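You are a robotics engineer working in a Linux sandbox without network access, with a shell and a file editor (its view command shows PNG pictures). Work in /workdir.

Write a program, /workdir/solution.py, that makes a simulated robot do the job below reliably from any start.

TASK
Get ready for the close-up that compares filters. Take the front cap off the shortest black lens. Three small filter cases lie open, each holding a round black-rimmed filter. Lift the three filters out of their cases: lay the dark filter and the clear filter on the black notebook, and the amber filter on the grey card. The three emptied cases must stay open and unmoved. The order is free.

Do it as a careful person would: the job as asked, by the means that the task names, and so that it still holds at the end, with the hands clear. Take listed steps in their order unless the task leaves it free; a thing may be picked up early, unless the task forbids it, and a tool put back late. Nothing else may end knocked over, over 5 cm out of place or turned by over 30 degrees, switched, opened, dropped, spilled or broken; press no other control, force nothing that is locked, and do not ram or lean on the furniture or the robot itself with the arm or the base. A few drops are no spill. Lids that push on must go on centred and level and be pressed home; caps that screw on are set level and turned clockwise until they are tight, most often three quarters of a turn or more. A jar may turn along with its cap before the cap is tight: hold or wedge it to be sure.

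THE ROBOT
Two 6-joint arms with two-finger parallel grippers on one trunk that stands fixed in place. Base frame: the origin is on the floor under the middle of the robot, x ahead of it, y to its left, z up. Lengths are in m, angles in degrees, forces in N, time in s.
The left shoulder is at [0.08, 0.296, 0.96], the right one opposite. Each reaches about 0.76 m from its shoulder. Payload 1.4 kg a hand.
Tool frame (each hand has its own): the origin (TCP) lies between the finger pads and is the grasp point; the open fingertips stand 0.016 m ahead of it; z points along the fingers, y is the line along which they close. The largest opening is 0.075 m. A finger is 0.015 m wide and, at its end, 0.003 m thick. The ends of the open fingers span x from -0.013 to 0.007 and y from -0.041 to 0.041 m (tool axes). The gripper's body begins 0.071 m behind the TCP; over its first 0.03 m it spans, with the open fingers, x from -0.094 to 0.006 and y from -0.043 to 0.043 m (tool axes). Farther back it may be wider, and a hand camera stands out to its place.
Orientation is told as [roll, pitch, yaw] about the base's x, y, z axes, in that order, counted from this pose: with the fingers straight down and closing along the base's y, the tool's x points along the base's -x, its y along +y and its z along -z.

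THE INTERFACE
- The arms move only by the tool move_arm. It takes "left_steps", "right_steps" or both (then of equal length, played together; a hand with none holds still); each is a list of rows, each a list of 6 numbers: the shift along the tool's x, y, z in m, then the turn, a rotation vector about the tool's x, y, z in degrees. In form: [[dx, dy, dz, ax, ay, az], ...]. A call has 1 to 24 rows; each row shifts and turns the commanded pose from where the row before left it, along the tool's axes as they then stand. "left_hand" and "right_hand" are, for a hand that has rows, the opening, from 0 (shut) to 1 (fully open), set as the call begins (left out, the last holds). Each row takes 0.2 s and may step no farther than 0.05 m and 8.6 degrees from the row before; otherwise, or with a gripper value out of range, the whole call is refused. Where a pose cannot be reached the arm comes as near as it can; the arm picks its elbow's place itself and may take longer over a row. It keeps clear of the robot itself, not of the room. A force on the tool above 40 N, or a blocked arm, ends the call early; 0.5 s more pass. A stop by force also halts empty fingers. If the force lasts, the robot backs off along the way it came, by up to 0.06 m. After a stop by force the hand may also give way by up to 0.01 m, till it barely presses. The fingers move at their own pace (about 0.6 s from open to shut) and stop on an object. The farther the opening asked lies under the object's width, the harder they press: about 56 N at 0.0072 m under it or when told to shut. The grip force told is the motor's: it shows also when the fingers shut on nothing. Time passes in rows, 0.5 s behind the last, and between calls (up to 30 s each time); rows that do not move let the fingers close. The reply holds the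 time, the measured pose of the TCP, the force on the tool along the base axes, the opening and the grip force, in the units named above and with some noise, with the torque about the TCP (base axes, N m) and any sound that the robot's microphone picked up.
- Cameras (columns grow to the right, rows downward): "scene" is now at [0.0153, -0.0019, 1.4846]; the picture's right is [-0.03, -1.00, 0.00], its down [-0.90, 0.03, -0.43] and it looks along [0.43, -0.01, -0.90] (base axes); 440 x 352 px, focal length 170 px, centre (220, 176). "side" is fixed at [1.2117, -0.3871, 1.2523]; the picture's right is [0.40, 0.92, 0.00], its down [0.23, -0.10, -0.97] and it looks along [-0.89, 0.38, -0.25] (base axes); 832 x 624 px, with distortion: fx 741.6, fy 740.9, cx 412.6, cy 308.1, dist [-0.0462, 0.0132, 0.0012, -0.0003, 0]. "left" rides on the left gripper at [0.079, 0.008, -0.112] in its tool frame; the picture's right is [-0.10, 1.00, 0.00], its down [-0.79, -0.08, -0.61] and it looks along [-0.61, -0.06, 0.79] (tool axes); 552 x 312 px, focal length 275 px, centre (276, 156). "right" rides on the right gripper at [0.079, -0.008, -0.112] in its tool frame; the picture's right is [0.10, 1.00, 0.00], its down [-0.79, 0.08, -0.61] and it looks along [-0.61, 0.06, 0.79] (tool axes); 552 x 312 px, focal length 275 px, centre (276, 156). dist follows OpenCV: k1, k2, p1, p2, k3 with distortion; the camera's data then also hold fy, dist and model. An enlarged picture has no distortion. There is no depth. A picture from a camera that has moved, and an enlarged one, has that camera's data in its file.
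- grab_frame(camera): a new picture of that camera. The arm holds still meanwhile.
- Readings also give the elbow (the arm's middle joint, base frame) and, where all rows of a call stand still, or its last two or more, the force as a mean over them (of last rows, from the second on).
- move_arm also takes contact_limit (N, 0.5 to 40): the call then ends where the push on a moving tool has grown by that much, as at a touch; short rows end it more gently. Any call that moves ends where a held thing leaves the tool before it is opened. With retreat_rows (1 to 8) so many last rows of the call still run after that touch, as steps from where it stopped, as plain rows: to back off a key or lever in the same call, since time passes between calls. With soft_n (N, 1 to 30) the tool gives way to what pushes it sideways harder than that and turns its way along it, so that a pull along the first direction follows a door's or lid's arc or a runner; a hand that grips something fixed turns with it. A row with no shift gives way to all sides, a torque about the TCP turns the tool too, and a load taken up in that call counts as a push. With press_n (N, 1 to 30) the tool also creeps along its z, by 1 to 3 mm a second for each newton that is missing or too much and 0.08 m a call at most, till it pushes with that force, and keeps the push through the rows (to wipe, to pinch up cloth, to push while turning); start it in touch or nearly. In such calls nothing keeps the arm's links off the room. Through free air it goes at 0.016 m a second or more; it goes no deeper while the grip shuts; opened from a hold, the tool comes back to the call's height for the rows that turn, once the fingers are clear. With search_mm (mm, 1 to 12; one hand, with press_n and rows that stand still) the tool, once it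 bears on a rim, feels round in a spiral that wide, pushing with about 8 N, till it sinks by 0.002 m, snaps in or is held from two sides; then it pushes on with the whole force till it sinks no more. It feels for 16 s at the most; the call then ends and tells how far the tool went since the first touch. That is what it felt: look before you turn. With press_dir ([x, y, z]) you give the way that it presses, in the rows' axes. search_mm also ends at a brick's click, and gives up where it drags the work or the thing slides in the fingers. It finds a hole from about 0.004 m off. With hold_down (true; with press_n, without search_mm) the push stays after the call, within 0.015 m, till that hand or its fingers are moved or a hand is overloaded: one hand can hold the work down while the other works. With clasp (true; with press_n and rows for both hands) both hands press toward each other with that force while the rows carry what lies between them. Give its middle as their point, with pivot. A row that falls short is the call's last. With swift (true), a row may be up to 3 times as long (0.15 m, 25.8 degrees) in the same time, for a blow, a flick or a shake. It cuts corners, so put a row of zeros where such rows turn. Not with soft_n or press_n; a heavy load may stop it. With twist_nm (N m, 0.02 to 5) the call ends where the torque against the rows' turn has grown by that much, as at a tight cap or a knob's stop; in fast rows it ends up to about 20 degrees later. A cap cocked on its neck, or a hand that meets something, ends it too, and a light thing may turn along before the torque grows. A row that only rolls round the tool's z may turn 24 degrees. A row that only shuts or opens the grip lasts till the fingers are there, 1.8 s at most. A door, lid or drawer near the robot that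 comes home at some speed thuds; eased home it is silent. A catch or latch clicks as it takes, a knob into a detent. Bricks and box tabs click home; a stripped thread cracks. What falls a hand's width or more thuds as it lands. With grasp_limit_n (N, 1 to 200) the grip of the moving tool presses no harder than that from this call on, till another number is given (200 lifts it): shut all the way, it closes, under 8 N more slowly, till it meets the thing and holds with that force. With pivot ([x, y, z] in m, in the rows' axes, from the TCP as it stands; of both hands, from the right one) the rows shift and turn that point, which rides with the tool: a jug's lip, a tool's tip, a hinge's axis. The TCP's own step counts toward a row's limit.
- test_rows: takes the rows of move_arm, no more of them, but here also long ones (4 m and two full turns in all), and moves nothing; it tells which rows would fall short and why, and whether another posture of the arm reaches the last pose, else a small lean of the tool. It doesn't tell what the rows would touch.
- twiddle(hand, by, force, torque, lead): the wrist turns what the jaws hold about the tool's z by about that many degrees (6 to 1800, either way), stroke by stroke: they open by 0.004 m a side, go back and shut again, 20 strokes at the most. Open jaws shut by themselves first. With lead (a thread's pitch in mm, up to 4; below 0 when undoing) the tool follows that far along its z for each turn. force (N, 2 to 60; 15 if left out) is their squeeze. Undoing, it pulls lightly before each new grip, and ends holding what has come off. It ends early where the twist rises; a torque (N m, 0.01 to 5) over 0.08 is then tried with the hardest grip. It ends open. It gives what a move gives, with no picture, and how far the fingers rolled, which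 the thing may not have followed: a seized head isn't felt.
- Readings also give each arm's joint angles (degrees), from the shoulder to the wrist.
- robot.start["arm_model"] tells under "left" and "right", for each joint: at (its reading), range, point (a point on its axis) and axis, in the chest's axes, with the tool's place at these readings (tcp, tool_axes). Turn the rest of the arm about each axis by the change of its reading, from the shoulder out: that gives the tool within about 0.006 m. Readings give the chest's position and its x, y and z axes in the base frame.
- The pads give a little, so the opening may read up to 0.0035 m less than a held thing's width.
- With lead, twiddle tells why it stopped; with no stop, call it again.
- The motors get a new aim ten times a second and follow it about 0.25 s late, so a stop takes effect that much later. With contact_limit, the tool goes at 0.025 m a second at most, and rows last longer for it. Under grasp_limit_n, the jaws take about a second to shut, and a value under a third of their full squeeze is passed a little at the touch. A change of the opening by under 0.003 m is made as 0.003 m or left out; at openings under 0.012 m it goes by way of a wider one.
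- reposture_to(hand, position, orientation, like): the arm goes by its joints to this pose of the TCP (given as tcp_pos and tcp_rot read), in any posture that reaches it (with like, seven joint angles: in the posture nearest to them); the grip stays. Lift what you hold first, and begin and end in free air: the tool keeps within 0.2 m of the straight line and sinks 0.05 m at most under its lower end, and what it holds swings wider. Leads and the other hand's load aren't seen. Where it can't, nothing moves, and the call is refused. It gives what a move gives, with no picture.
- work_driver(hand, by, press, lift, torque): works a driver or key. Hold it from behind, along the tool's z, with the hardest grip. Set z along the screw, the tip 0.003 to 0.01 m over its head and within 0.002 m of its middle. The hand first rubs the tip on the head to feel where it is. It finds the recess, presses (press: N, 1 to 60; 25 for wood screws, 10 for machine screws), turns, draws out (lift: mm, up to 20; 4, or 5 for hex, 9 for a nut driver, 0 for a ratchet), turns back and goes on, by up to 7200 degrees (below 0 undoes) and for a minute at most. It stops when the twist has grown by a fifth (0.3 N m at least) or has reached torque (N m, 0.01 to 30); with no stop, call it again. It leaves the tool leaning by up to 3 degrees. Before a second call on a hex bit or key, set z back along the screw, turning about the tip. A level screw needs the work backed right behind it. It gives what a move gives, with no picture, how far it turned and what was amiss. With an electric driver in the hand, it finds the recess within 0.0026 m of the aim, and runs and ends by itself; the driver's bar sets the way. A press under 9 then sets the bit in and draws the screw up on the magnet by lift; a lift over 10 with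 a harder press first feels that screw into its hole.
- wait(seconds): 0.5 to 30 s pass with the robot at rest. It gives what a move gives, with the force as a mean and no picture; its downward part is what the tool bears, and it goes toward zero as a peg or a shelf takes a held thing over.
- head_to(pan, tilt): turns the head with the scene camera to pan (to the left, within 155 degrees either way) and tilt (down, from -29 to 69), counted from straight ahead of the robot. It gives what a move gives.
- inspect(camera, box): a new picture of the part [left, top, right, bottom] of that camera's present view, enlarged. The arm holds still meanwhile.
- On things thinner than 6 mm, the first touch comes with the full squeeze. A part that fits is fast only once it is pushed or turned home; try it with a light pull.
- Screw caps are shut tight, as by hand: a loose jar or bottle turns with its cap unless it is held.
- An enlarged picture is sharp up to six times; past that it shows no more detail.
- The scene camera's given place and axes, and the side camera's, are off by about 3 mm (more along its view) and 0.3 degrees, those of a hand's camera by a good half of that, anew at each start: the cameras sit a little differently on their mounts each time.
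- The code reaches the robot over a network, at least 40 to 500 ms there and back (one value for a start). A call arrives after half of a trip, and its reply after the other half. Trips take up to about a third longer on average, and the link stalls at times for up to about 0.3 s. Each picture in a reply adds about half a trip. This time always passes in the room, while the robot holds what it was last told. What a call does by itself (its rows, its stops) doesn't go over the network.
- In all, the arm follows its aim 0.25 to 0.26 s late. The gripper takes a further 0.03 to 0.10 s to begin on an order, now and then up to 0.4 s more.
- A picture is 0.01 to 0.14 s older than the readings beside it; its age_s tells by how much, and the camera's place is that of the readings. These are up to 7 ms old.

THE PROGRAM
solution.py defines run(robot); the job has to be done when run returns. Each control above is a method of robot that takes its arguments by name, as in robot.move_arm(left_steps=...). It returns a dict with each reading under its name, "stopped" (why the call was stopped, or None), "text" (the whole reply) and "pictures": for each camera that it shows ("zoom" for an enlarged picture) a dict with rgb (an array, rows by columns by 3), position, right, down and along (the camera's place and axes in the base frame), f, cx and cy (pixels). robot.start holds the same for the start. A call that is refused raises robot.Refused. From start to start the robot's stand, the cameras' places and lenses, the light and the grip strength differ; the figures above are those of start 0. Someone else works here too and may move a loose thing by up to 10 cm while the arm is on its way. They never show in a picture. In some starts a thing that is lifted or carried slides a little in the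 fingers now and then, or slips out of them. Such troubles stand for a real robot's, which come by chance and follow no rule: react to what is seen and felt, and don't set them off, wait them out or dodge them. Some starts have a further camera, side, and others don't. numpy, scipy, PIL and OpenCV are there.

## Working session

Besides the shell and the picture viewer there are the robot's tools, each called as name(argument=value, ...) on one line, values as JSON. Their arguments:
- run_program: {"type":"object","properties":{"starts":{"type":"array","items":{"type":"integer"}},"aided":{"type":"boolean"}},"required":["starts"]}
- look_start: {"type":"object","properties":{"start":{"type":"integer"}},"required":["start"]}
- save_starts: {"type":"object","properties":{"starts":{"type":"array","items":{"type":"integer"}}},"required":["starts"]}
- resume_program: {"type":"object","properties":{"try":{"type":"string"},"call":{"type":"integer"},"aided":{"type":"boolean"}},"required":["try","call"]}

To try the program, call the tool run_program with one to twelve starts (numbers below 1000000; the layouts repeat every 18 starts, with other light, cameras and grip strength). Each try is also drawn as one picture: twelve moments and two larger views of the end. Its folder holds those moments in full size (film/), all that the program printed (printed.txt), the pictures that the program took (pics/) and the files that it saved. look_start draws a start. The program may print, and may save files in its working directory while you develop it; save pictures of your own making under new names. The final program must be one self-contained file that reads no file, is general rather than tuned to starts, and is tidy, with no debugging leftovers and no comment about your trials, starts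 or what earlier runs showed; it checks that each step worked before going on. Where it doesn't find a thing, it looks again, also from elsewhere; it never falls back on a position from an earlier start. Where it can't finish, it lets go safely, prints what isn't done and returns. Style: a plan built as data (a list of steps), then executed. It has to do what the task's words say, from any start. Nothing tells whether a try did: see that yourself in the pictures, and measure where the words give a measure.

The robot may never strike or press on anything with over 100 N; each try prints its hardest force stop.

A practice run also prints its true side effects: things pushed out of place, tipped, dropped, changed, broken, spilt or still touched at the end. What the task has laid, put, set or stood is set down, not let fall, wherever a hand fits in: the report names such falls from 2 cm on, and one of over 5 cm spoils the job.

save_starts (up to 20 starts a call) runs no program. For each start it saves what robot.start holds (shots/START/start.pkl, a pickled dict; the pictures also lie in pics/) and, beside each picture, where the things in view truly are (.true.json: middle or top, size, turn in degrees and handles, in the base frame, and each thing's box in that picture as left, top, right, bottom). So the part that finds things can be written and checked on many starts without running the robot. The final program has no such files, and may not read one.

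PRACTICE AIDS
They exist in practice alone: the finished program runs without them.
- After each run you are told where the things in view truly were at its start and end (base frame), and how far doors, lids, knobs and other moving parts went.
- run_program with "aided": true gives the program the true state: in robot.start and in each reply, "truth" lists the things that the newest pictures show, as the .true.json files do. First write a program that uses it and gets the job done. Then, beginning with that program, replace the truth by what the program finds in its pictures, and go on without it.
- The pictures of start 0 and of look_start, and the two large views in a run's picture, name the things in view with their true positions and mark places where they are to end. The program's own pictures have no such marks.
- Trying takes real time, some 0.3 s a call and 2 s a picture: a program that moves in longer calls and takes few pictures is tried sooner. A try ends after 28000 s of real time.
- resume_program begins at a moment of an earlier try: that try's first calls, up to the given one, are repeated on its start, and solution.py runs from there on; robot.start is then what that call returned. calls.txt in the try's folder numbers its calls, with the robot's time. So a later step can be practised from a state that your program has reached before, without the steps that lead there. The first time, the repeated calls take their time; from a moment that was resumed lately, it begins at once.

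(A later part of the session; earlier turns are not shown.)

```bash
cd /workdir; ls; ls runs; wc -l dev/*.py; cat dev/p1.py
```

```text
dev
pics
runs
shots
solution.py
start0
002_start1
003_start0
004_start0
005_start0
006_start1
006_start11
006_start2
006_start4
006_start5
007_start0
008_start0
008_start1
008_start2
009_start0
010_start0
011_start0
012_start0
013_start1
013_start2
013_start3
014_start0
014_start2
014_start4
014_start5
014_start6
014_start7
   34 dev/base.py
   15 dev/dbg.py
    3 dev/ed.py
   14 dev/grips.py
   24 dev/kin.py
   12 dev/kinds.py
   10 dev/maps.py
   11 dev/mont.py
   11 dev/mont2.py
   10 dev/off.py
   12 dev/ov.py
  507 dev/p1.py
  214 dev/p2.py
  503 dev/p3.py
   34 dev/shape.py
  129 dev/vis.py
  105 dev/x1.py
   16 dev/x2.py
   59 dev/x3.py
 1723 total
"""Uncap the short lens and lay the three filters out on the notebook and the grey card.

The head camera maps the table. A hand then fits the thing's outline in its own camera, steers
by that fit until its fingertips straddle the rim, carries the thing low and sets it down by
touch. A new map checks every step, and whatever is not in its place is fetched again.
"""
import itertools
from dataclasses import dataclass, field
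from typing import Callable

import cv2
import numpy as np

MM = 1e-3
DEG = np.pi / 180
UP = np.array([0.0, 0.0, 1.0])
LEVEL = np.eye(3)


# ---------------------------------------------------------------------------- geometry

def turn(vector):
    return cv2.Rodrigues(np.array(vector, float))[0]


def turn_vector(matrix):
    return cv2.Rodrigues(matrix)[0].ravel()


def tilt_of(rot):
    """The smallest rotation that takes the vertical to the z axis of rot."""
    axis = np.cross(UP, rot[:, 2])
    return turn(axis / np.sinc(np.arctan2(np.linalg.norm(axis), rot[2, 2]) / np.pi))


def hand_rot(yaw, lean):
    """Tool axes with the fingers leaning forward from straight down, heading along yaw."""
    return turn(UP * yaw) @ turn([0, -lean, 0]) @ np.diag([-1.0, 1.0, -1.0])


def apart(a, b):
    return float(np.linalg.norm((np.asarray(a) - b)[:2]))


def lathe(*rings):
    """Corners of a convex turned solid from its (radius, height) pairs in mm."""
    a = np.linspace(0, 2 * np.pi, 48, endpoint=False)
    return MM * np.vstack([np.c_[r * np.cos(a), r * np.sin(a), np.full(len(a), z)] for r, z in rings])


def block(xs, ys, zs):
    """Corners of a box from its limits in mm."""
    return MM * np.array(list(itertools.product(xs, ys, zs)), float)


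def hull_of(pixels):
    """Corner order, side lengths and outward normals of the convex hull of picture points."""
    order = cv2.convexHull(pixels.astype(np.float32), returnPoints=False)[:, 0]
    sides = np.roll(pixels[order], -1, 0) - pixels[order]
    lengths = np.linalg.norm(sides, axis=1) + 1e-9
    return order, lengths, np.c_[sides[:, 1], -sides[:, 0]] / lengths[:, None]


def depth_in(pixels, corners):
    """How far each picture point lies inside the hull of the corners (negative outside)."""
    order, _, normals = hull_of(corners)
    return ((corners[order] * normals).sum(1) - pixels @ normals.T).min(1)


# ---------------------------------------------------------------------------- shapes

@dataclass(eq=False)
class Shape:
    """Convex solids standing on z = 0. For a disc: where open fingertips come to rest beside it."""
    solids: list
    ledge: float = 0.0
    opening: float = 0.0
    usable: Callable = None

    @property
    def top(self):
        return max(solid[:, 2].max() for solid in self.solids)


DISC_RADIUS, DISC_HEIGHT = 30.2 * MM, 7.3 * MM
LENS_RADIUS = 38 * MM
CASE_PAD = (75.6 * MM, 67.6 * MM)
CASE_FLOOR = np.array([0.95, 1.12, 1.85])
CASE_LABEL = block((43, 116), (-33, 10), (2, 8))

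OPEN_CASE = Shape([block((-39, 118), (-36, 36), (0, 11))])
CASED_FILTER = Shape([block((-37.8, 37.8), (-33.8, 33.8), (1.85, 3)), lathe((34.4, 3), (34.4, 5.9)),
                      lathe((30.2, 5), (30.2, 10.3))], 6.5 * MM, 66 * MM,
                     lambda rim: (rim[:, 0] > -36 * MM) | (abs(rim[:, 1]) > 12 * MM))
CAPPED_LENS = Shape([lathe((33.5, 0), (33.5, 14)), lathe((31, 14), (36.6, 23), (36.6, 44)),
                     lathe((36.9, 44.5), (36.9, 53.6)), lathe((35.2, 53), (35.2, 58), (34.3, 59.8)),
                     lathe((32.4, 59), (32.4, 63)), lathe((30, 63), (30, 66.9), (27.5, 69))], 63 * MM, 63 * MM)
BARREL = Shape(CAPPED_LENS.solids, usable=lambda rim: rim[:, 2] < 56 * MM)
LOOSE_FILTER = Shape([lathe((29, 0), (30.2, 2), (30.2, 7.3))], 0.0, 70 * MM)
LOOSE_CAP = Shape([lathe((28.5, 0), (30, 2), (30, 5.9), (27.5, 8))], 0.0, 70 * MM)
BOARDS = {"notebook": Shape([block((-105, 105), (-75, 75), (0, 13))]),
          "grey card": Shape([block((-65, 65), (-50, 50), (0, 2))])}

DARK, CLEAR, AMBER, CAP = "dark filter", "clear filter", "amber filter", "front cap"
FILTERS = (DARK, CLEAR, AMBER)

# The hand in its tool frame. TIP lies midway between the lowest corners of the leaning fingers.
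TIP = np.array([4.5, 0, 15.4]) * MM
FULL_OPENING = 75 * MM
FINGER_END = MM * np.array([[4.5, 0, 15.4], [-6.4, 0, 15.5], [-29.3, 0, -10.4], [4.5, 0, -10.4],
                            [4.5, 2.76, 15.4], [4.5, 7.38, -10.4]]) - TIP
FINGER_ROOT = np.vstack([FINGER_END[[2, 3, 5]], block((-64, 5), (0, 14), (-40,)) - TIP,
                         block((-64, 5), (0, 28), (-70, -58)) - TIP])
HAND_BODY = block((-100, 6), (-60, 60), (-105, -62)) - TIP
HAND_CAMERA = MM * np.array([[x, y, z] for x, z in ((82, -136), (100, -125), (90, -107), (72, -119))
                             for y in (-20, 20)]) - TIP


def both_fingers(part, opening):
    return [(part + [0, opening / 2, 0]) * [1, side, 1] for side in (1, -1)]


HAND_POINTS = np.array([a + share * (b - a)
                        for solid in both_fingers(FINGER_ROOT, LOOSE_FILTER.opening) + [HAND_BODY, HAND_CAMERA]
                        for a, b in itertools.combinations(solid, 2) for share in np.linspace(0, 1, 5)])


@dataclass(eq=False)
class Thing:
    """A shape at a pose: pos is the middle of its foot."""
    shape: Shape
    pos: np.ndarray
    rot: np.ndarray = field(default_factory=lambda: LEVEL)

    @property
    def corners(self):
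        return np.vstack(self.shape.solids) @ self.rot.T + self.pos

    @property
    def top(self):
        return self.pos[2] + self.shape.top

    @property
    def yaw(self):
        return np.arctan2(self.rot[1, 0], self.rot[0, 0])

    def inside(self, points):
        """How far points lie within the footprint, seen from above (negative outside)."""
        return depth_in(np.atleast_2d(points)[:, :2], self.corners[:, :2])


# ---------------------------------------------------------------------------- pictures

class View:
    """A picture with its pinhole camera."""

    def __init__(self, rgb, eye, axes, f, centre):
        self.rgb, self.eye, self.axes, self.f, self.centre = rgb, eye, axes, f, centre
        self.size = np.array(rgb.shape[1::-1])

    @classmethod
    def of(cls, picture):
        return cls(np.asarray(picture["rgb"], np.float32), np.array(picture["position"], float),
                   np.array([picture["right"], picture["down"], picture["along"]], float),
                   float(picture["f"]), np.array([picture["cx"], picture["cy"]], float) - 0.5)

    def project(self, points):
        local = (points - self.eye) @ self.axes.T
        return self.centre + self.f * local[..., :2] / np.maximum(local[..., 2:], 5 * MM)

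    def scale(self, point):
        """Pixels a metre at that point."""
        return self.f / max((point - self.eye) @ self.axes[2], 5 * MM)

    def margin(self, pixels):
        return np.minimum(pixels, self.size - 1 - pixels).min(-1)

    def box_round(self, points):
        """The part of the picture that holds the points, or None if they are out of view."""
        pixels = self.project(points)
        low, high = np.maximum(pixels.min(0), 0), np.minimum(pixels.max(0), self.size)
        return [int(v) for v in (*low, *high)] if (high - low).min() > 12 else None

    def edge_image(self, point, on_black=False):
        """Brightness in which black things stand out from their ground, without thin glints."""
        width = int(round(MM * self.scale(point))) | 1
        image = np.log(self.rgb.sum(2) + 20) if on_black else self.rgb[..., 0] - 0.3 * self.rgb[..., 2]
        return cv2.morphologyEx(image, cv2.MORPH_OPEN, np.ones((width, width), np.uint8))


def sample(image, pixels):
    pixels = np.asarray(pixels, np.float32)
    flat = pixels.reshape(len(pixels), -1, 2)
    values = cv2.remap(image, flat[..., 0], flat[..., 1], cv2.INTER_LINEAR, borderMode=cv2.BORDER_REPLICATE)
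    return values.reshape(pixels.shape[:-1] + image.shape[2:])


def paint(image, pixels, value):
    cv2.fillConvexPoly(image, cv2.convexHull(np.clip(pixels, -3e4, 3e4).astype(np.int32)), value)


class Outline:
    """Fits the outline of dark solids to the edges in a picture."""

    def __init__(self, view, image, solids, hidden=(), usable=None):
        self.view, self.image, self.solids, self.usable = view, image, solids, usable
        self.hidden = [view.project(solid) for solid in hidden]

    def points(self, rot, pos, spacing=1.5 * MM, occluded=True):
        """Points on the visible outline, in the solids' frame, with their normals in the picture."""
        view, scale = self.view, self.view.scale(pos)
        flat = [view.project(solid @ rot.T + pos) for solid in self.solids]
        points, normals = [], []
        for solid, own in zip(self.solids, flat):
            order, lengths, outward = hull_of(own)
            ends = np.cumsum(lengths)
            along = np.linspace(0, ends[-1], min(int(ends[-1] / (spacing * scale)), 600) + 3)[1:-1]
            side = np.searchsorted(ends, along)
            share = ((ends[side] - along) / lengths[side])[:, None]
            rim = share * solid[order[side]] + (1 - share) * solid[np.roll(order, -1)[side]]
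            pixels = view.project(rim @ rot.T + pos)
            keep = view.margin(pixels) > 3
            for other in flat:
                if other is not own:
                    keep &= depth_in(pixels, other) < 0
            for other in self.hidden if occluded else ():
                keep &= depth_in(pixels, other) < -1.5 * MM * scale
            if self.usable:
                keep &= self.usable(rim)
            points.append(rim[keep])
            normals.append(outward[side][keep])
        return np.vstack(points), np.vstack(normals)

    def slide(self, rot, pos, reach):
        """The position within reach, across the view, at which the outline meets the most edge."""
        view, scale = self.view, self.view.scale(pos)
        points, normals = self.points(rot, pos, 3 * MM, occluded=False)
        if len(points) < 10:
            return pos
        smooth = cv2.GaussianBlur(self.image, (0, 0), max(1.0, MM * scale))
        gradient = np.dstack([cv2.Sobel(smooth, cv2.CV_32F, *order) for order in ((1, 0), (0, 1))])
        gradient /= np.linalg.norm(gradient, axis=2, keepdims=True) + 0.4 * np.percentile(abs(gradient), 98) + 1e-6
        for other in self.hidden:
            paint(gradient, other, (0, 0))
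        steps = np.arange(-reach, reach + MM / 2, MM)
        shifts = np.array(list(itertools.product(steps, steps)))
        met = sample(gradient, view.project(points @ rot.T + pos) + shifts[:, None] * scale)
        return pos + shifts[np.argmax((met * normals).sum((1, 2)))] @ view.axes[:2]

    @staticmethod
    def edges(image, pixels, normals, reach):
        """Distance along each normal to the best dark-to-light step, and that step's strength."""
        steps = np.arange(-np.ceil(reach) - 1, np.ceil(reach) + 1.1, 0.5)
        profile = sample(image, pixels[:, None] + steps[:, None] * normals[:, None])
        slope, steps = profile[:, 2:] - profile[:, :-2], steps[1:-1]
        best = np.argmax((slope * np.exp(-0.5 * (steps / reach) ** 2))[:, 1:-1], 1) + 1
        before, peak, after = (slope[np.arange(len(best)), best + k] for k in (-1, 0, 1))
        fine = np.clip(0.5 * (before - after) / np.minimum(before - 2 * peak + after, -1e-6), -1, 1)
        return steps[best] + 0.5 * fine, np.where((peak >= before) & (peak >= after), np.maximum(peak, 0), 0)

    def fit(self, rot, pos, spread, reaches=(5, 4, 3, 2, 1.5, 1, 1)):
        """Refine a pose whose shift and turn are uncertain by spread.

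        Returns rot, pos and the share of the outline that lies on an edge.
        """
        view, scale, spread = self.view, self.view.scale(pos), np.asarray(spread, float)
        image = cv2.GaussianBlur(self.image, (0, 0), max(0.7, 0.25 * MM * scale))
        moved, support = np.zeros(6), 0.0
        for reach in reaches:
            now_rot, now_pos = turn(moved[3:]) @ rot, pos + moved[:3]
            points, normals = self.points(now_rot, now_pos)
            if len(points) < 20:
                return rot, pos, 0.0
            arms = points @ now_rot.T
            pixels = view.project(arms + now_pos)
            offsets, strength = self.edges(image, pixels, normals, max(reach * MM * scale, 2.0))
            weights = np.clip(strength / (0.6 * np.percentile(strength, 75) + 1e-6), 0, 1) ** 2
            shift = np.stack([((view.project(arms + now_pos + 1e-5 * axis) - pixels) * normals).sum(1)
                              for axis in np.eye(3)], 1) / 1e-5
            jacobian = np.c_[shift, np.cross(arms, shift)]
            noise, step = max(reach * MM * scale / 3, 0.5), np.zeros(6)
            for _ in range(5):
                miss = (offsets - jacobian @ step) / noise
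                trust = weights / (1 + miss ** 2) / (2 * noise) ** 2
                step = np.linalg.solve(jacobian.T @ (jacobian * trust[:, None]) + np.diag(spread ** -2),
                                       jacobian.T @ (trust * offsets) - moved / spread ** 2)
            moved += step
            support = float(np.mean((abs(miss) < 2) & (weights > 0.1)))
        return turn(moved[3:]) @ rot, pos + moved[:3], support


def against_wood(rgb):
    """The picture's colours relative to the table's wood, which undoes exposure and colour cast."""
    small = rgb[::3, ::3].reshape(-1, 3)
    wood = (small[:, 0] > 1.35 * small[:, 2]) & (small[:, 0] > 70)
    if wood.sum() < 50:
        return rgb / np.float32([200, 165, 95])
    lit = small[wood][:, 0] >= np.percentile(small[wood][:, 0], 30)
    return rgb / np.median(small[wood][lit], 0)


def lightness(relative):
    return relative[..., :2].mean(-1)


def greyness(relative):
    """About 0 on wood, lit or shaded, and about 0.75 on white, grey or black."""
    return np.log((relative[..., 2] + 0.03) / (relative[..., 0] + 0.03))


def is_wood(relative):
    return (greyness(relative) < 0.36) & (lightness(relative) > 0.2)


def disc_kinds(face, ground):
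    """Which discs may show this colour when they lie on a ground of that colour."""
    if lightness(face) < min(0.25, 0.55 * lightness(ground)):
        return DARK, CAP
    return (AMBER,) if greyness(face) < greyness(ground) - 0.33 else (CLEAR,)


# ---------------------------------------------------------------------------- the table's map

def band(distance, low, high):
    """Weights that average over the region where the distance lies between low and high."""
    region = (distance > low) & (distance < high)
    return region / max(region.sum(), 1)


class TableMap(View):
    """Pictures from one viewpoint, redrawn as the table seen from above at 1 mm a pixel.

    Only the wood and what it encloses counts as known; the rest is floor or out of view.
    """

    NEAR, FAR, HALF_WIDTH = 0.30, 0.78, 0.63
    COARSE = 3

    def __init__(self, views, height, hidden=()):
        self.height = height
        eye = views[0].eye
        rows, columns = round((self.FAR - self.NEAR) / MM), round(2 * self.HALF_WIDTH / MM)
        super().__init__(np.ones((rows, columns, 3), np.float32), eye,
                         np.array([[0, -1.0, 0], [-1.0, 0, 0], [0, 0, -1.0]]), (eye[2] - height) / MM,
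                         np.array([self.HALF_WIDTH - eye[1], self.FAR - eye[0]]) / MM)
        self.ground = self.point(np.stack(np.meshgrid(np.arange(columns), np.arange(rows)), -1))
        best = np.zeros((rows, columns))
        for view in views:
            seen = np.ones(view.rgb.shape[:2], np.float32)
            for outline in hidden:
                paint(seen, outline, 0)
            pixels = view.project(self.ground)
            margin = view.margin(pixels) * (sample(seen, pixels) > 0.99)
            better = margin > best
            self.rgb[better] = sample(against_wood(view.rgb), pixels)[better]
            best[better] = margin[better]
        self.smooth = cv2.GaussianBlur(self.rgb, (0, 0), 1.0)
        self.wood = is_wood(self.smooth)
        _, regions = cv2.connectedComponents(np.pad(np.uint8(~self.wood | (best <= 0)), 1, constant_values=1))
        self.known = (best > 0) & (regions != regions[0, 0])[1:-1, 1:-1]

    def align(self, view):
        """The view with its camera turned until its wood agrees best with this map's."""
        known = self.known[::6, ::6]
        points, signs = self.ground[::6, ::6][known], np.where(self.wood[::6, ::6][known], 0.0, 1.0)
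        other = cv2.GaussianBlur(np.float32(~is_wood(against_wood(view.rgb))), (0, 0), 2.0)

        def turned(swing):
            return View(view.rgb, view.eye, view.axes @ turn(swing), view.f, view.centre)

        def agreement(swing):
            pixels = turned(swing).project(points)
            seen = view.margin(pixels) > 0
            return np.corrcoef(sample(other, pixels[seen]), signs[seen])[0, 1]

        best = np.zeros(3)
        for step in np.array([3, 1, 0.3]) * DEG:
            best = max(best + step * np.array(list(itertools.product(range(-2, 3), repeat=3))), key=agreement)
        dbg("  align", best / DEG, round(agreement(best), 2))  #DBG
        return turned(best)

    def point(self, pixels, above=0.0):
        """The point at that height over the table which shows at these pixels."""
        rays = np.concatenate([(pixels - self.centre) / self.f, np.ones(np.shape(pixels)[:-1] + (1,))], -1)
        return self.eye + rays @ self.axes * (self.eye[2] - self.height - above)

    def evidence(self, mask, ignore=()):
        """A mask at coarse scale: +1 where it holds, -1 where not, 0 where nothing can be told."""
        signed = np.where(mask, 1, -1).astype(np.float32) * self.known
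        for solid in ignore:
            paint(signed, self.project(solid), 0)
        return cv2.resize(signed, None, fx=1 / self.COARSE, fy=1 / self.COARSE, interpolation=cv2.INTER_AREA)

    def match(self, shape, layers, yaws, radius, count):
        """Best poses of a pattern. layers(x, y) pairs evidence with weights in the shape's frame."""
        above = shape.top / 2
        steps = np.arange(-radius, radius + MM, self.COARSE * MM)
        steps = (steps - steps.mean()) * (self.eye[2] - self.height - above) / (self.eye[2] - self.height)
        x, y = np.meshgrid(-steps, -steps, indexing="ij")
        scores = []
        for yaw in yaws:
            parts = layers(x * np.cos(yaw) + y * np.sin(yaw), y * np.cos(yaw) - x * np.sin(yaw))
            scores.append(sum(cv2.filter2D(evidence, -1, np.float32(weights), borderType=cv2.BORDER_CONSTANT)
                              for evidence, weights in parts))
        best, which = np.max(scores, 0), np.argmax(scores, 0)
        found = []
        for _ in range(count):
            row, column = np.unravel_index(np.argmax(best), best.shape)
            pos = self.point((np.array([column, row]) + 0.5) * self.COARSE - 0.5, above) - above * UP
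            found.append((float(best[row, column]), Thing(shape, pos, turn(UP * yaws[which[row, column]]))))
            cv2.circle(best, (int(column), int(row)), 60 // self.COARSE, -1, -1)
        return found

    def refine(self, thing, reach=0.0):
        """The thing moved on the table to where its outline fits best, and how well it fits."""
        outline = Outline(self, self.rgb[..., 0] - 0.15 * self.rgb[..., 2], thing.shape.solids)
        pos = outline.slide(thing.rot, thing.pos, reach) if reach else thing.pos
        rot, pos, support = outline.fit(thing.rot, pos, [4 * MM] * 2 + [1e-5] * 3 + [4 * DEG], (3, 3, 2))
        return Thing(thing.shape, pos, rot), support

    def find_board(self, name, ignore):
        shape, light = BOARDS[name], lightness(self.smooth)
        shade = light < 0.5 if name == "notebook" else (light > 0.22) & (light < 1.05)
        inside, other = self.evidence(~self.wood & shade), self.evidence(~self.wood, ignore)
        half = shape.solids[0].max(0)

        def layers(x, y):
            out = np.maximum(abs(x) - half[0], abs(y) - half[1])
            return [(inside, 0.3 * band(out, -1, 0)),
                    (other, 0.3 * band(out, -10 * MM, 0) - 0.4 * band(out, 0, 10 * MM))]

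        (score, board), = self.match(shape, layers, np.arange(-88, 92, 4) * DEG, 0.15, 1)
        dbg("  board", name, round(score, 2))  #DBG
        return board if score > 0.55 else None

    def find_cases(self):
        light = lightness(self.smooth)
        black = self.evidence(~self.wood & (light < 0.36))
        white = self.evidence(~self.wood & (light > 0.42))
        low, high = CASE_LABEL.min(0), CASE_LABEL.max(0)

        def layers(x, y):
            out = np.maximum(abs(x) - CASE_PAD[0] / 2, abs(y) - CASE_PAD[1] / 2)
            pad = np.maximum(out, DISC_RADIUS - np.hypot(x, y))
            label = np.maximum(np.maximum(low[0] - x, x - high[0]), np.maximum(low[1] - y, y - high[1]))
            return [(black, 0.4 * band(pad, -1, 0) - 0.25 * band(out, 3 * MM, 11 * MM)),
                    (white, 0.25 * band(label, -1, 0) - 0.1 * band(label, 3 * MM, 11 * MM))]

        cases = []
        for score, rough in self.match(CASED_FILTER, layers, np.arange(-180, 180, 6) * DEG, 0.135, len(FILTERS)):
            dbg("  case", round(score, 2))  #DBG
            if score > 0.5:
                fine, support = self.refine(rough)
                case = fine if support > 0.4 else rough
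                cases.append(Thing(OPEN_CASE, case.pos, case.rot))
        return cases

    def find_lens(self, ignore):
        """The short lens; a taller one does not fit its silhouette."""
        black = self.evidence(~self.wood & (lightness(self.smooth) < 0.3), ignore)
        pixels = (np.argwhere(np.ones_like(black))[:, ::-1] + 0.5) * self.COARSE - 0.5
        best = 0.5, None
        for _, blob in self.match(CAPPED_LENS, lambda x, y: [(black, band(np.hypot(x, y), -1, LENS_RADIUS))],
                                  [0.0], 0.05, 3):
            lens = Thing(CAPPED_LENS, self.refine(blob, 25 * MM)[0].pos)
            depth = depth_in(pixels, self.project(lens.corners))
            score = black.ravel() @ (0.6 * band(depth, 0, np.inf) - 0.4 * band(depth, -12, -3))
            dbg("  lens", round(score, 2))  #DBG
            best = max(best, (score, lens), key=lambda pair: pair[0])
        return best[1]

    def find_rims(self):
        """Pixels on which a black rim of a filter's size is centred."""
        light = cv2.GaussianBlur(np.log(lightness(self.rgb) + 0.02), (0, 0), 0.8)
        light[~self.known] = np.nan
        pad, step = 45, 2
        padded = np.pad(light, pad, constant_values=np.nan)

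        def at(radius, angle):
            row, column = pad + round(radius * np.sin(angle)), pad + round(radius * np.cos(angle))
            return padded[row:row + len(light):step, column:column + light.shape[1]:step]

        contrast = [np.mean([(at(35, a) + at(37, a) - at(28, a) - at(29, a)) / 2
                             for a in (sector + np.array([-7.5, 0, 7.5])) * DEG], 0)
                    for sector in np.arange(0, 360, 22.5)]
        score = np.float32(np.sort(np.nan_to_num(contrast), 0)[2:9].mean(0))
        rims = []
        while score.max() > 0.28 and len(rims) < 10:
            row, column = np.unravel_index(np.argmax(score), score.shape)
            rims.append(np.array([column, row], float) * step)
            dbg("  rim", round(float(score.max()), 2), self.point(rims[-1])[:2] / MM)  #DBG
            cv2.circle(score, (int(column), int(row)), 25 // step, -1, -1)
        return rims

    def colour(self, pixel, inner, outer):
        """The middling colour of an annulus round a pixel; its radii are in mm."""
        a = np.arange(0, 360, 7.5) * DEG
        ring = pixel + np.linspace(inner, outer, 8)[:, None, None] * np.c_[np.cos(a), np.sin(a)]
        return np.median(sample(self.rgb, ring).reshape(-1, 3), 0)

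    def bare_spots(self):
        """Points of the table with room for a disc and the fingers, well away from its front edge."""
        room = cv2.distanceTransform(np.pad(np.uint8(self.wood & self.known), 1), cv2.DIST_L2, 5)[1:-1, 1:-1] * MM
        x = self.ground[..., 0]
        beyond = np.where(~self.known & (x < self.NEAR + 0.13), x, self.NEAR).max(0)
        front = np.percentile(beyond[abs(self.ground[0, :, 1]) < 0.4], 80)
        return self.ground[::10, ::10][((room > DISC_RADIUS + 18 * MM) & (x > front + 85 * MM))[::10, ::10]]
```

```bash
cd /workdir; cat dev/dbg.py; cat dev/p2.py
```

```text
import pickle  #DBG
LOG, TAG, SIGHTS = [], [""], []  #DBG
np.set_printoptions(suppress=True, precision=1, linewidth=200, floatmode="fixed")  #DBG
LINES = []  #DBG
def dbg(*a):  #DBG
    LINES.append(f"[{len(LOG)}] " + " ".join(str(x) for x in a))  #DBG
def dump():  #DBG
    pickle.dump(LOG, open("log.pkl", "wb"))  #DBG
    pickle.dump(SIGHTS, open("sights.pkl", "wb"))  #DBG
    open("dbg.txt", "w").write("\n".join(LINES) + "\n")  #DBG
def state(arm, tag):  #DBG
    r, t = arm.pose()  #DBG
    dbg(tag, "w", arm.width, arm.read("finger_force"), "tip", t / MM, "lag", (t - arm.aim[1]) / MM, "F", arm.read("ft_force"))  #DBG


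# ---------------------------------------------------------------------------- the robot

TABLE_HEIGHT = 0.90
TRAVEL_HEIGHT = TABLE_HEIGHT + 0.10
GRIP_FORCE, BARREL_FORCE = 20.0, 35.0


class Trouble(Exception):
    """Something did not go as it should."""


class Rig:
    """The robot's controls, its latest readings and its arms."""

    def __init__(self, robot):
        self.robot, self.readings = robot, robot.start
        self.arms = [Arm(self, "left", 1), Arm(self, "right", -1)]

    def call(self, control, **arguments):
        try:
            reply = getattr(self.robot, control)(**arguments)
        except self.robot.Refused as refusal:
            raise Trouble(f"{control} was refused: {refusal}") from refusal
        if "left_tcp_pos" in reply:
            self.readings = reply
        LOG.append((control, arguments, reply, TAG[0]))  #DBG
        return reply

    def picture(self, camera):
        return View.of(self.call("grab_frame", camera=camera)["pictures"][camera])

    def zoom(self, camera, box):
        return View.of(self.call("inspect", camera=camera, box=box)["pictures"]["zoom"])


class Chain:
    """The joints of one arm, to tell beforehand which poses it reaches and how it gives way."""

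    STIFFNESS = np.array([80.0, 80.0, 80.0, 10.0, 10.0, 10.0])

    def __init__(self, model, chest):
        self.moving = moving = np.linalg.norm(model["axis"], axis=1) > 0.5
        self.angles, self.limits = (np.array(model[key])[moving] * DEG for key in ("at", "range"))
        self.points = np.array(model["point"])[moving] + chest
        self.axes = np.array([axis / np.linalg.norm(axis) for axis in np.array(model["axis"])[moving]])
        self.rot = turn(turn_vector(np.array(model["tool_axes"]).T))
        self.tip = np.array(model["tcp"]) + chest + self.rot @ TIP

    def forward(self, changes):
        rot, shift, axes, points = LEVEL, np.zeros(3), [], []
        for axis, point, change in zip(self.axes, self.points, changes):
            axes.append(rot @ axis)
            points.append(rot @ point + shift)
            rot = rot @ turn(axis * change)
            shift = points[-1] - rot @ point
        tip = rot @ self.tip + shift
        return rot @ self.rot, tip, np.c_[np.cross(axes, tip - points), axes].T

    def slack(self, rot, tip):
        """How far the joints stay from their limits at that pose; negative if it is out of reach."""
        changes = np.zeros(len(self.angles))
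        for _ in range(25):
            now_rot, now_tip, jacobian = self.forward(changes)
            error = np.r_[tip - now_tip, turn_vector(rot @ now_rot.T)]
            if np.linalg.norm(error) < 0.5 * MM:
                angles = self.angles + changes
                return float(np.minimum(angles - self.limits[:, 0], self.limits[:, 1] - angles).min())
            step = np.linalg.solve(jacobian.T @ jacobian + 1e-5 * np.eye(len(changes)), jacobian.T @ error)
            changes += step * min(1.0, 0.4 / abs(step).max())
        return -1.0

    def give(self, angles, force):
        """The shift and turn of the hand under a force on TIP, at these joint readings."""
        jacobian = self.forward(np.array(angles)[self.moving] * DEG - self.angles)[2]
        return np.split(jacobian @ (force @ jacobian[:3] / self.STIFFNESS), 2)


class Arm:
    """One arm. A pose is the tool's axes and the place of TIP, as the motors read them.

    The readings are some degrees and millimetres off. tilt and offset tell how the room showed
    in them when the hand camera last fitted something level.
    """

    def __init__(self, rig, side, sign):
        self.rig, self.side, self.sign = rig, side, sign
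        self.chain = Chain(rig.robot.start["arm_model"][side], rig.robot.start["chest position"])
        self.aim = rot, tip = self.pose()
        view = View.of(rig.robot.start["pictures"][side])
        self.camera = View(view.rgb, (view.eye - tip) @ rot, view.axes @ rot, view.f, view.centre)
        self.mount_errors = []
        self.tilt, self.offset = LEVEL, np.zeros(3)

    def read(self, name):
        return self.rig.readings[f"{self.side}_{name}"]

    def pose(self):
        roll, pitch, yaw = np.array(self.read("tcp_rot")) * DEG
        rot = turn(UP * yaw) @ turn([0, pitch, 0]) @ turn([roll, 0, 0]) @ hand_rot(0, 0)
        return rot, self.read("tcp_pos") + rot @ TIP

    @property
    def tip(self):
        return self.pose()[1]

    @property
    def width(self):
        return self.read("gripper_width")

    def holds_disc(self):
        return -5 * MM < self.width - 2 * DISC_RADIUS < 1.5 * MM and self.read("finger_force") > 3

    def play(self, rows, **options):
        for first in range(0, len(rows), 24):
            reply = self.rig.call("move_arm", **{f"{self.side}_steps": rows[first:first + 24]}, **options)
            if reply["stopped"] or "out of reach" in reply["text"]:
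                self.aim = self.pose()
                raise Trouble(f"the {self.side} arm stopped: {reply['stopped'] or 'out of reach'}")

    def move(self, *poses, pace=35 * MM):
        """Aim along straight legs, each eased in and out, at no more than pace a row."""
        rows = []
        for end_rot, end_tip in poses:
            start_rot, start_tip = rot, tip = self.aim
            swing = turn_vector(end_rot @ start_rot.T)
            length = max(np.linalg.norm(end_tip - start_tip) / pace, np.linalg.norm(swing) / (8 * DEG))
            count = 1 + int(np.pi / 2 * length)
            for share in (1 - np.cos(np.arange(1, count + 1) * np.pi / count)) / 2:
                next_rot, next_tip = turn(swing * share) @ start_rot, start_tip + share * (end_tip - start_tip)
                shift = next_tip - next_rot @ TIP - (tip - rot @ TIP)
                rows.append(np.r_[shift @ rot, turn_vector(rot.T @ next_rot) / DEG].tolist())
                rot, tip = next_rot, next_tip
            self.aim = end_rot, end_tip
        self.play(rows)

    def shift(self, by, pace=12 * MM):
        self.move((self.aim[0], self.aim[1] + by), pace=pace)

    def relax(self):
        """Aim where the hand is, so that it stops pressing and friction holds it."""
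        self.move(self.pose())

    def push(self, rot, tip, force):
        """Aim beyond a pose so that the hand, if it is held there, exerts just that force."""
        shift, swing = self.chain.give(self.read("joint angles"), force)
        self.move((turn(swing) @ rot, tip + shift), pace=5 * MM)

    def sink_to(self, rot, tip):
        """Come to a pose from above and from one side, so that friction and play act alike each time."""
        now_rot, now_tip = self.pose()
        rot, tip = rot @ now_rot.T @ self.aim[0], self.aim[1] + tip - now_tip
        aside = turn(rot @ [1.5 * DEG, 0, 1.5 * DEG]) @ rot, tip + 18 * MM * UP - 8 * MM * rot[:, 1]
        self.move(aside, (rot, tip + 14 * MM * UP), (rot, tip), pace=8 * MM)

    def touch_down(self, floor, normal):
        """Lower the hand until it stalls, which is expected with TIP at the floor point.

        What the hand does not follow becomes a push straight down, so that the fingers do not skid.
        """
        (rot, tip), gaps = self.aim, [(self.tip - floor) @ normal]
        shift, swing = self.chain.give(self.read("joint angles"), -normal)
        sunk, softness = 0.0, -shift @ normal
        while gaps[-1] > -25 * MM and len(gaps) < 30:
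            step = np.clip(gaps[-1] - 15 * MM, 3 * MM, 40 * MM)
            sunk += step
            free = min(gaps[0] - gaps[-1] + step * (gaps[-1] > 2 * MM), sunk)
            force = (sunk - free) / softness
            self.move((turn(swing * force) @ rot, tip - normal * free + shift * force), pace=12 * MM)
            gaps.append((self.tip - floor) @ normal)
            state(self, f"   down {gaps[-1] / MM:.1f}")  #DBG
            steps = 2 if gaps[-1] < 3 * MM else 3
            if len(gaps) > steps and gaps[-1 - steps] - gaps[-1] < steps * 0.6 * MM:
                self.relax()
                return
        raise Trouble("the hand met nothing to rest on")

    def grip(self, opening, force=GRIP_FORCE):
        self.play([[0.0] * 6], **{f"{self.side}_hand": min(opening / FULL_OPENING, 1.0)}, grasp_limit_n=force)

    def rise(self):
        """Straight up to where the hand passes over everything."""
        rot, tip = self.pose()
        self.move((rot, tip + UP * max(TRAVEL_HEIGHT - tip[2], 0)), pace=25 * MM)

    def park(self):
        """Beside the table and out of the head camera's view."""
        place = np.array([0.26, self.sign * 0.52, TRAVEL_HEIGHT + 0.01])
        if apart(self.tip, place) > 20 * MM:
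            self.rise()
            self.move((hand_rot(self.sign * 45 * DEG, 20 * DEG), place))

    def own_solids(self):
        """The parts of the hand that its camera sees."""
        rot, tip = self.pose()
        solids = both_fingers(FINGER_END, self.width) + both_fingers(FINGER_ROOT, self.width) + [HAND_BODY]
        return [solid @ rot.T + tip for solid in solids]

    def look_at(self, points):
        """An enlarged picture of the points and of the fingertips, which tell where the camera sits."""
        rot, tip = self.pose()
        ends = both_fingers(block((-8, 4), (0, 12), (-18, 6)), self.width)
        view = self.rig.zoom(self.side, self.camera.box_round(np.vstack([(points - tip) @ rot] + ends)))
        fingers = Outline(view, view.edge_image(tip), both_fingers(FINGER_END, self.width),
                          usable=lambda rim: rim[:, 2] > -16 * MM)
        _, pos, support = fingers.fit(rot, fingers.slide(rot, tip, 5 * MM), [3 * MM] * 3 + [1e-5] * 3,
                                      (3, 2, 1.5, 1, 1))
        if support > 0.65:
            self.mount_errors.append((pos - tip) @ rot)
        dbg("   fingers", (pos - tip) @ rot / MM, round(support, 2))  #DBG
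        if self.mount_errors:
            view.eye = view.eye - rot @ np.median(self.mount_errors, 0)
        return view
```

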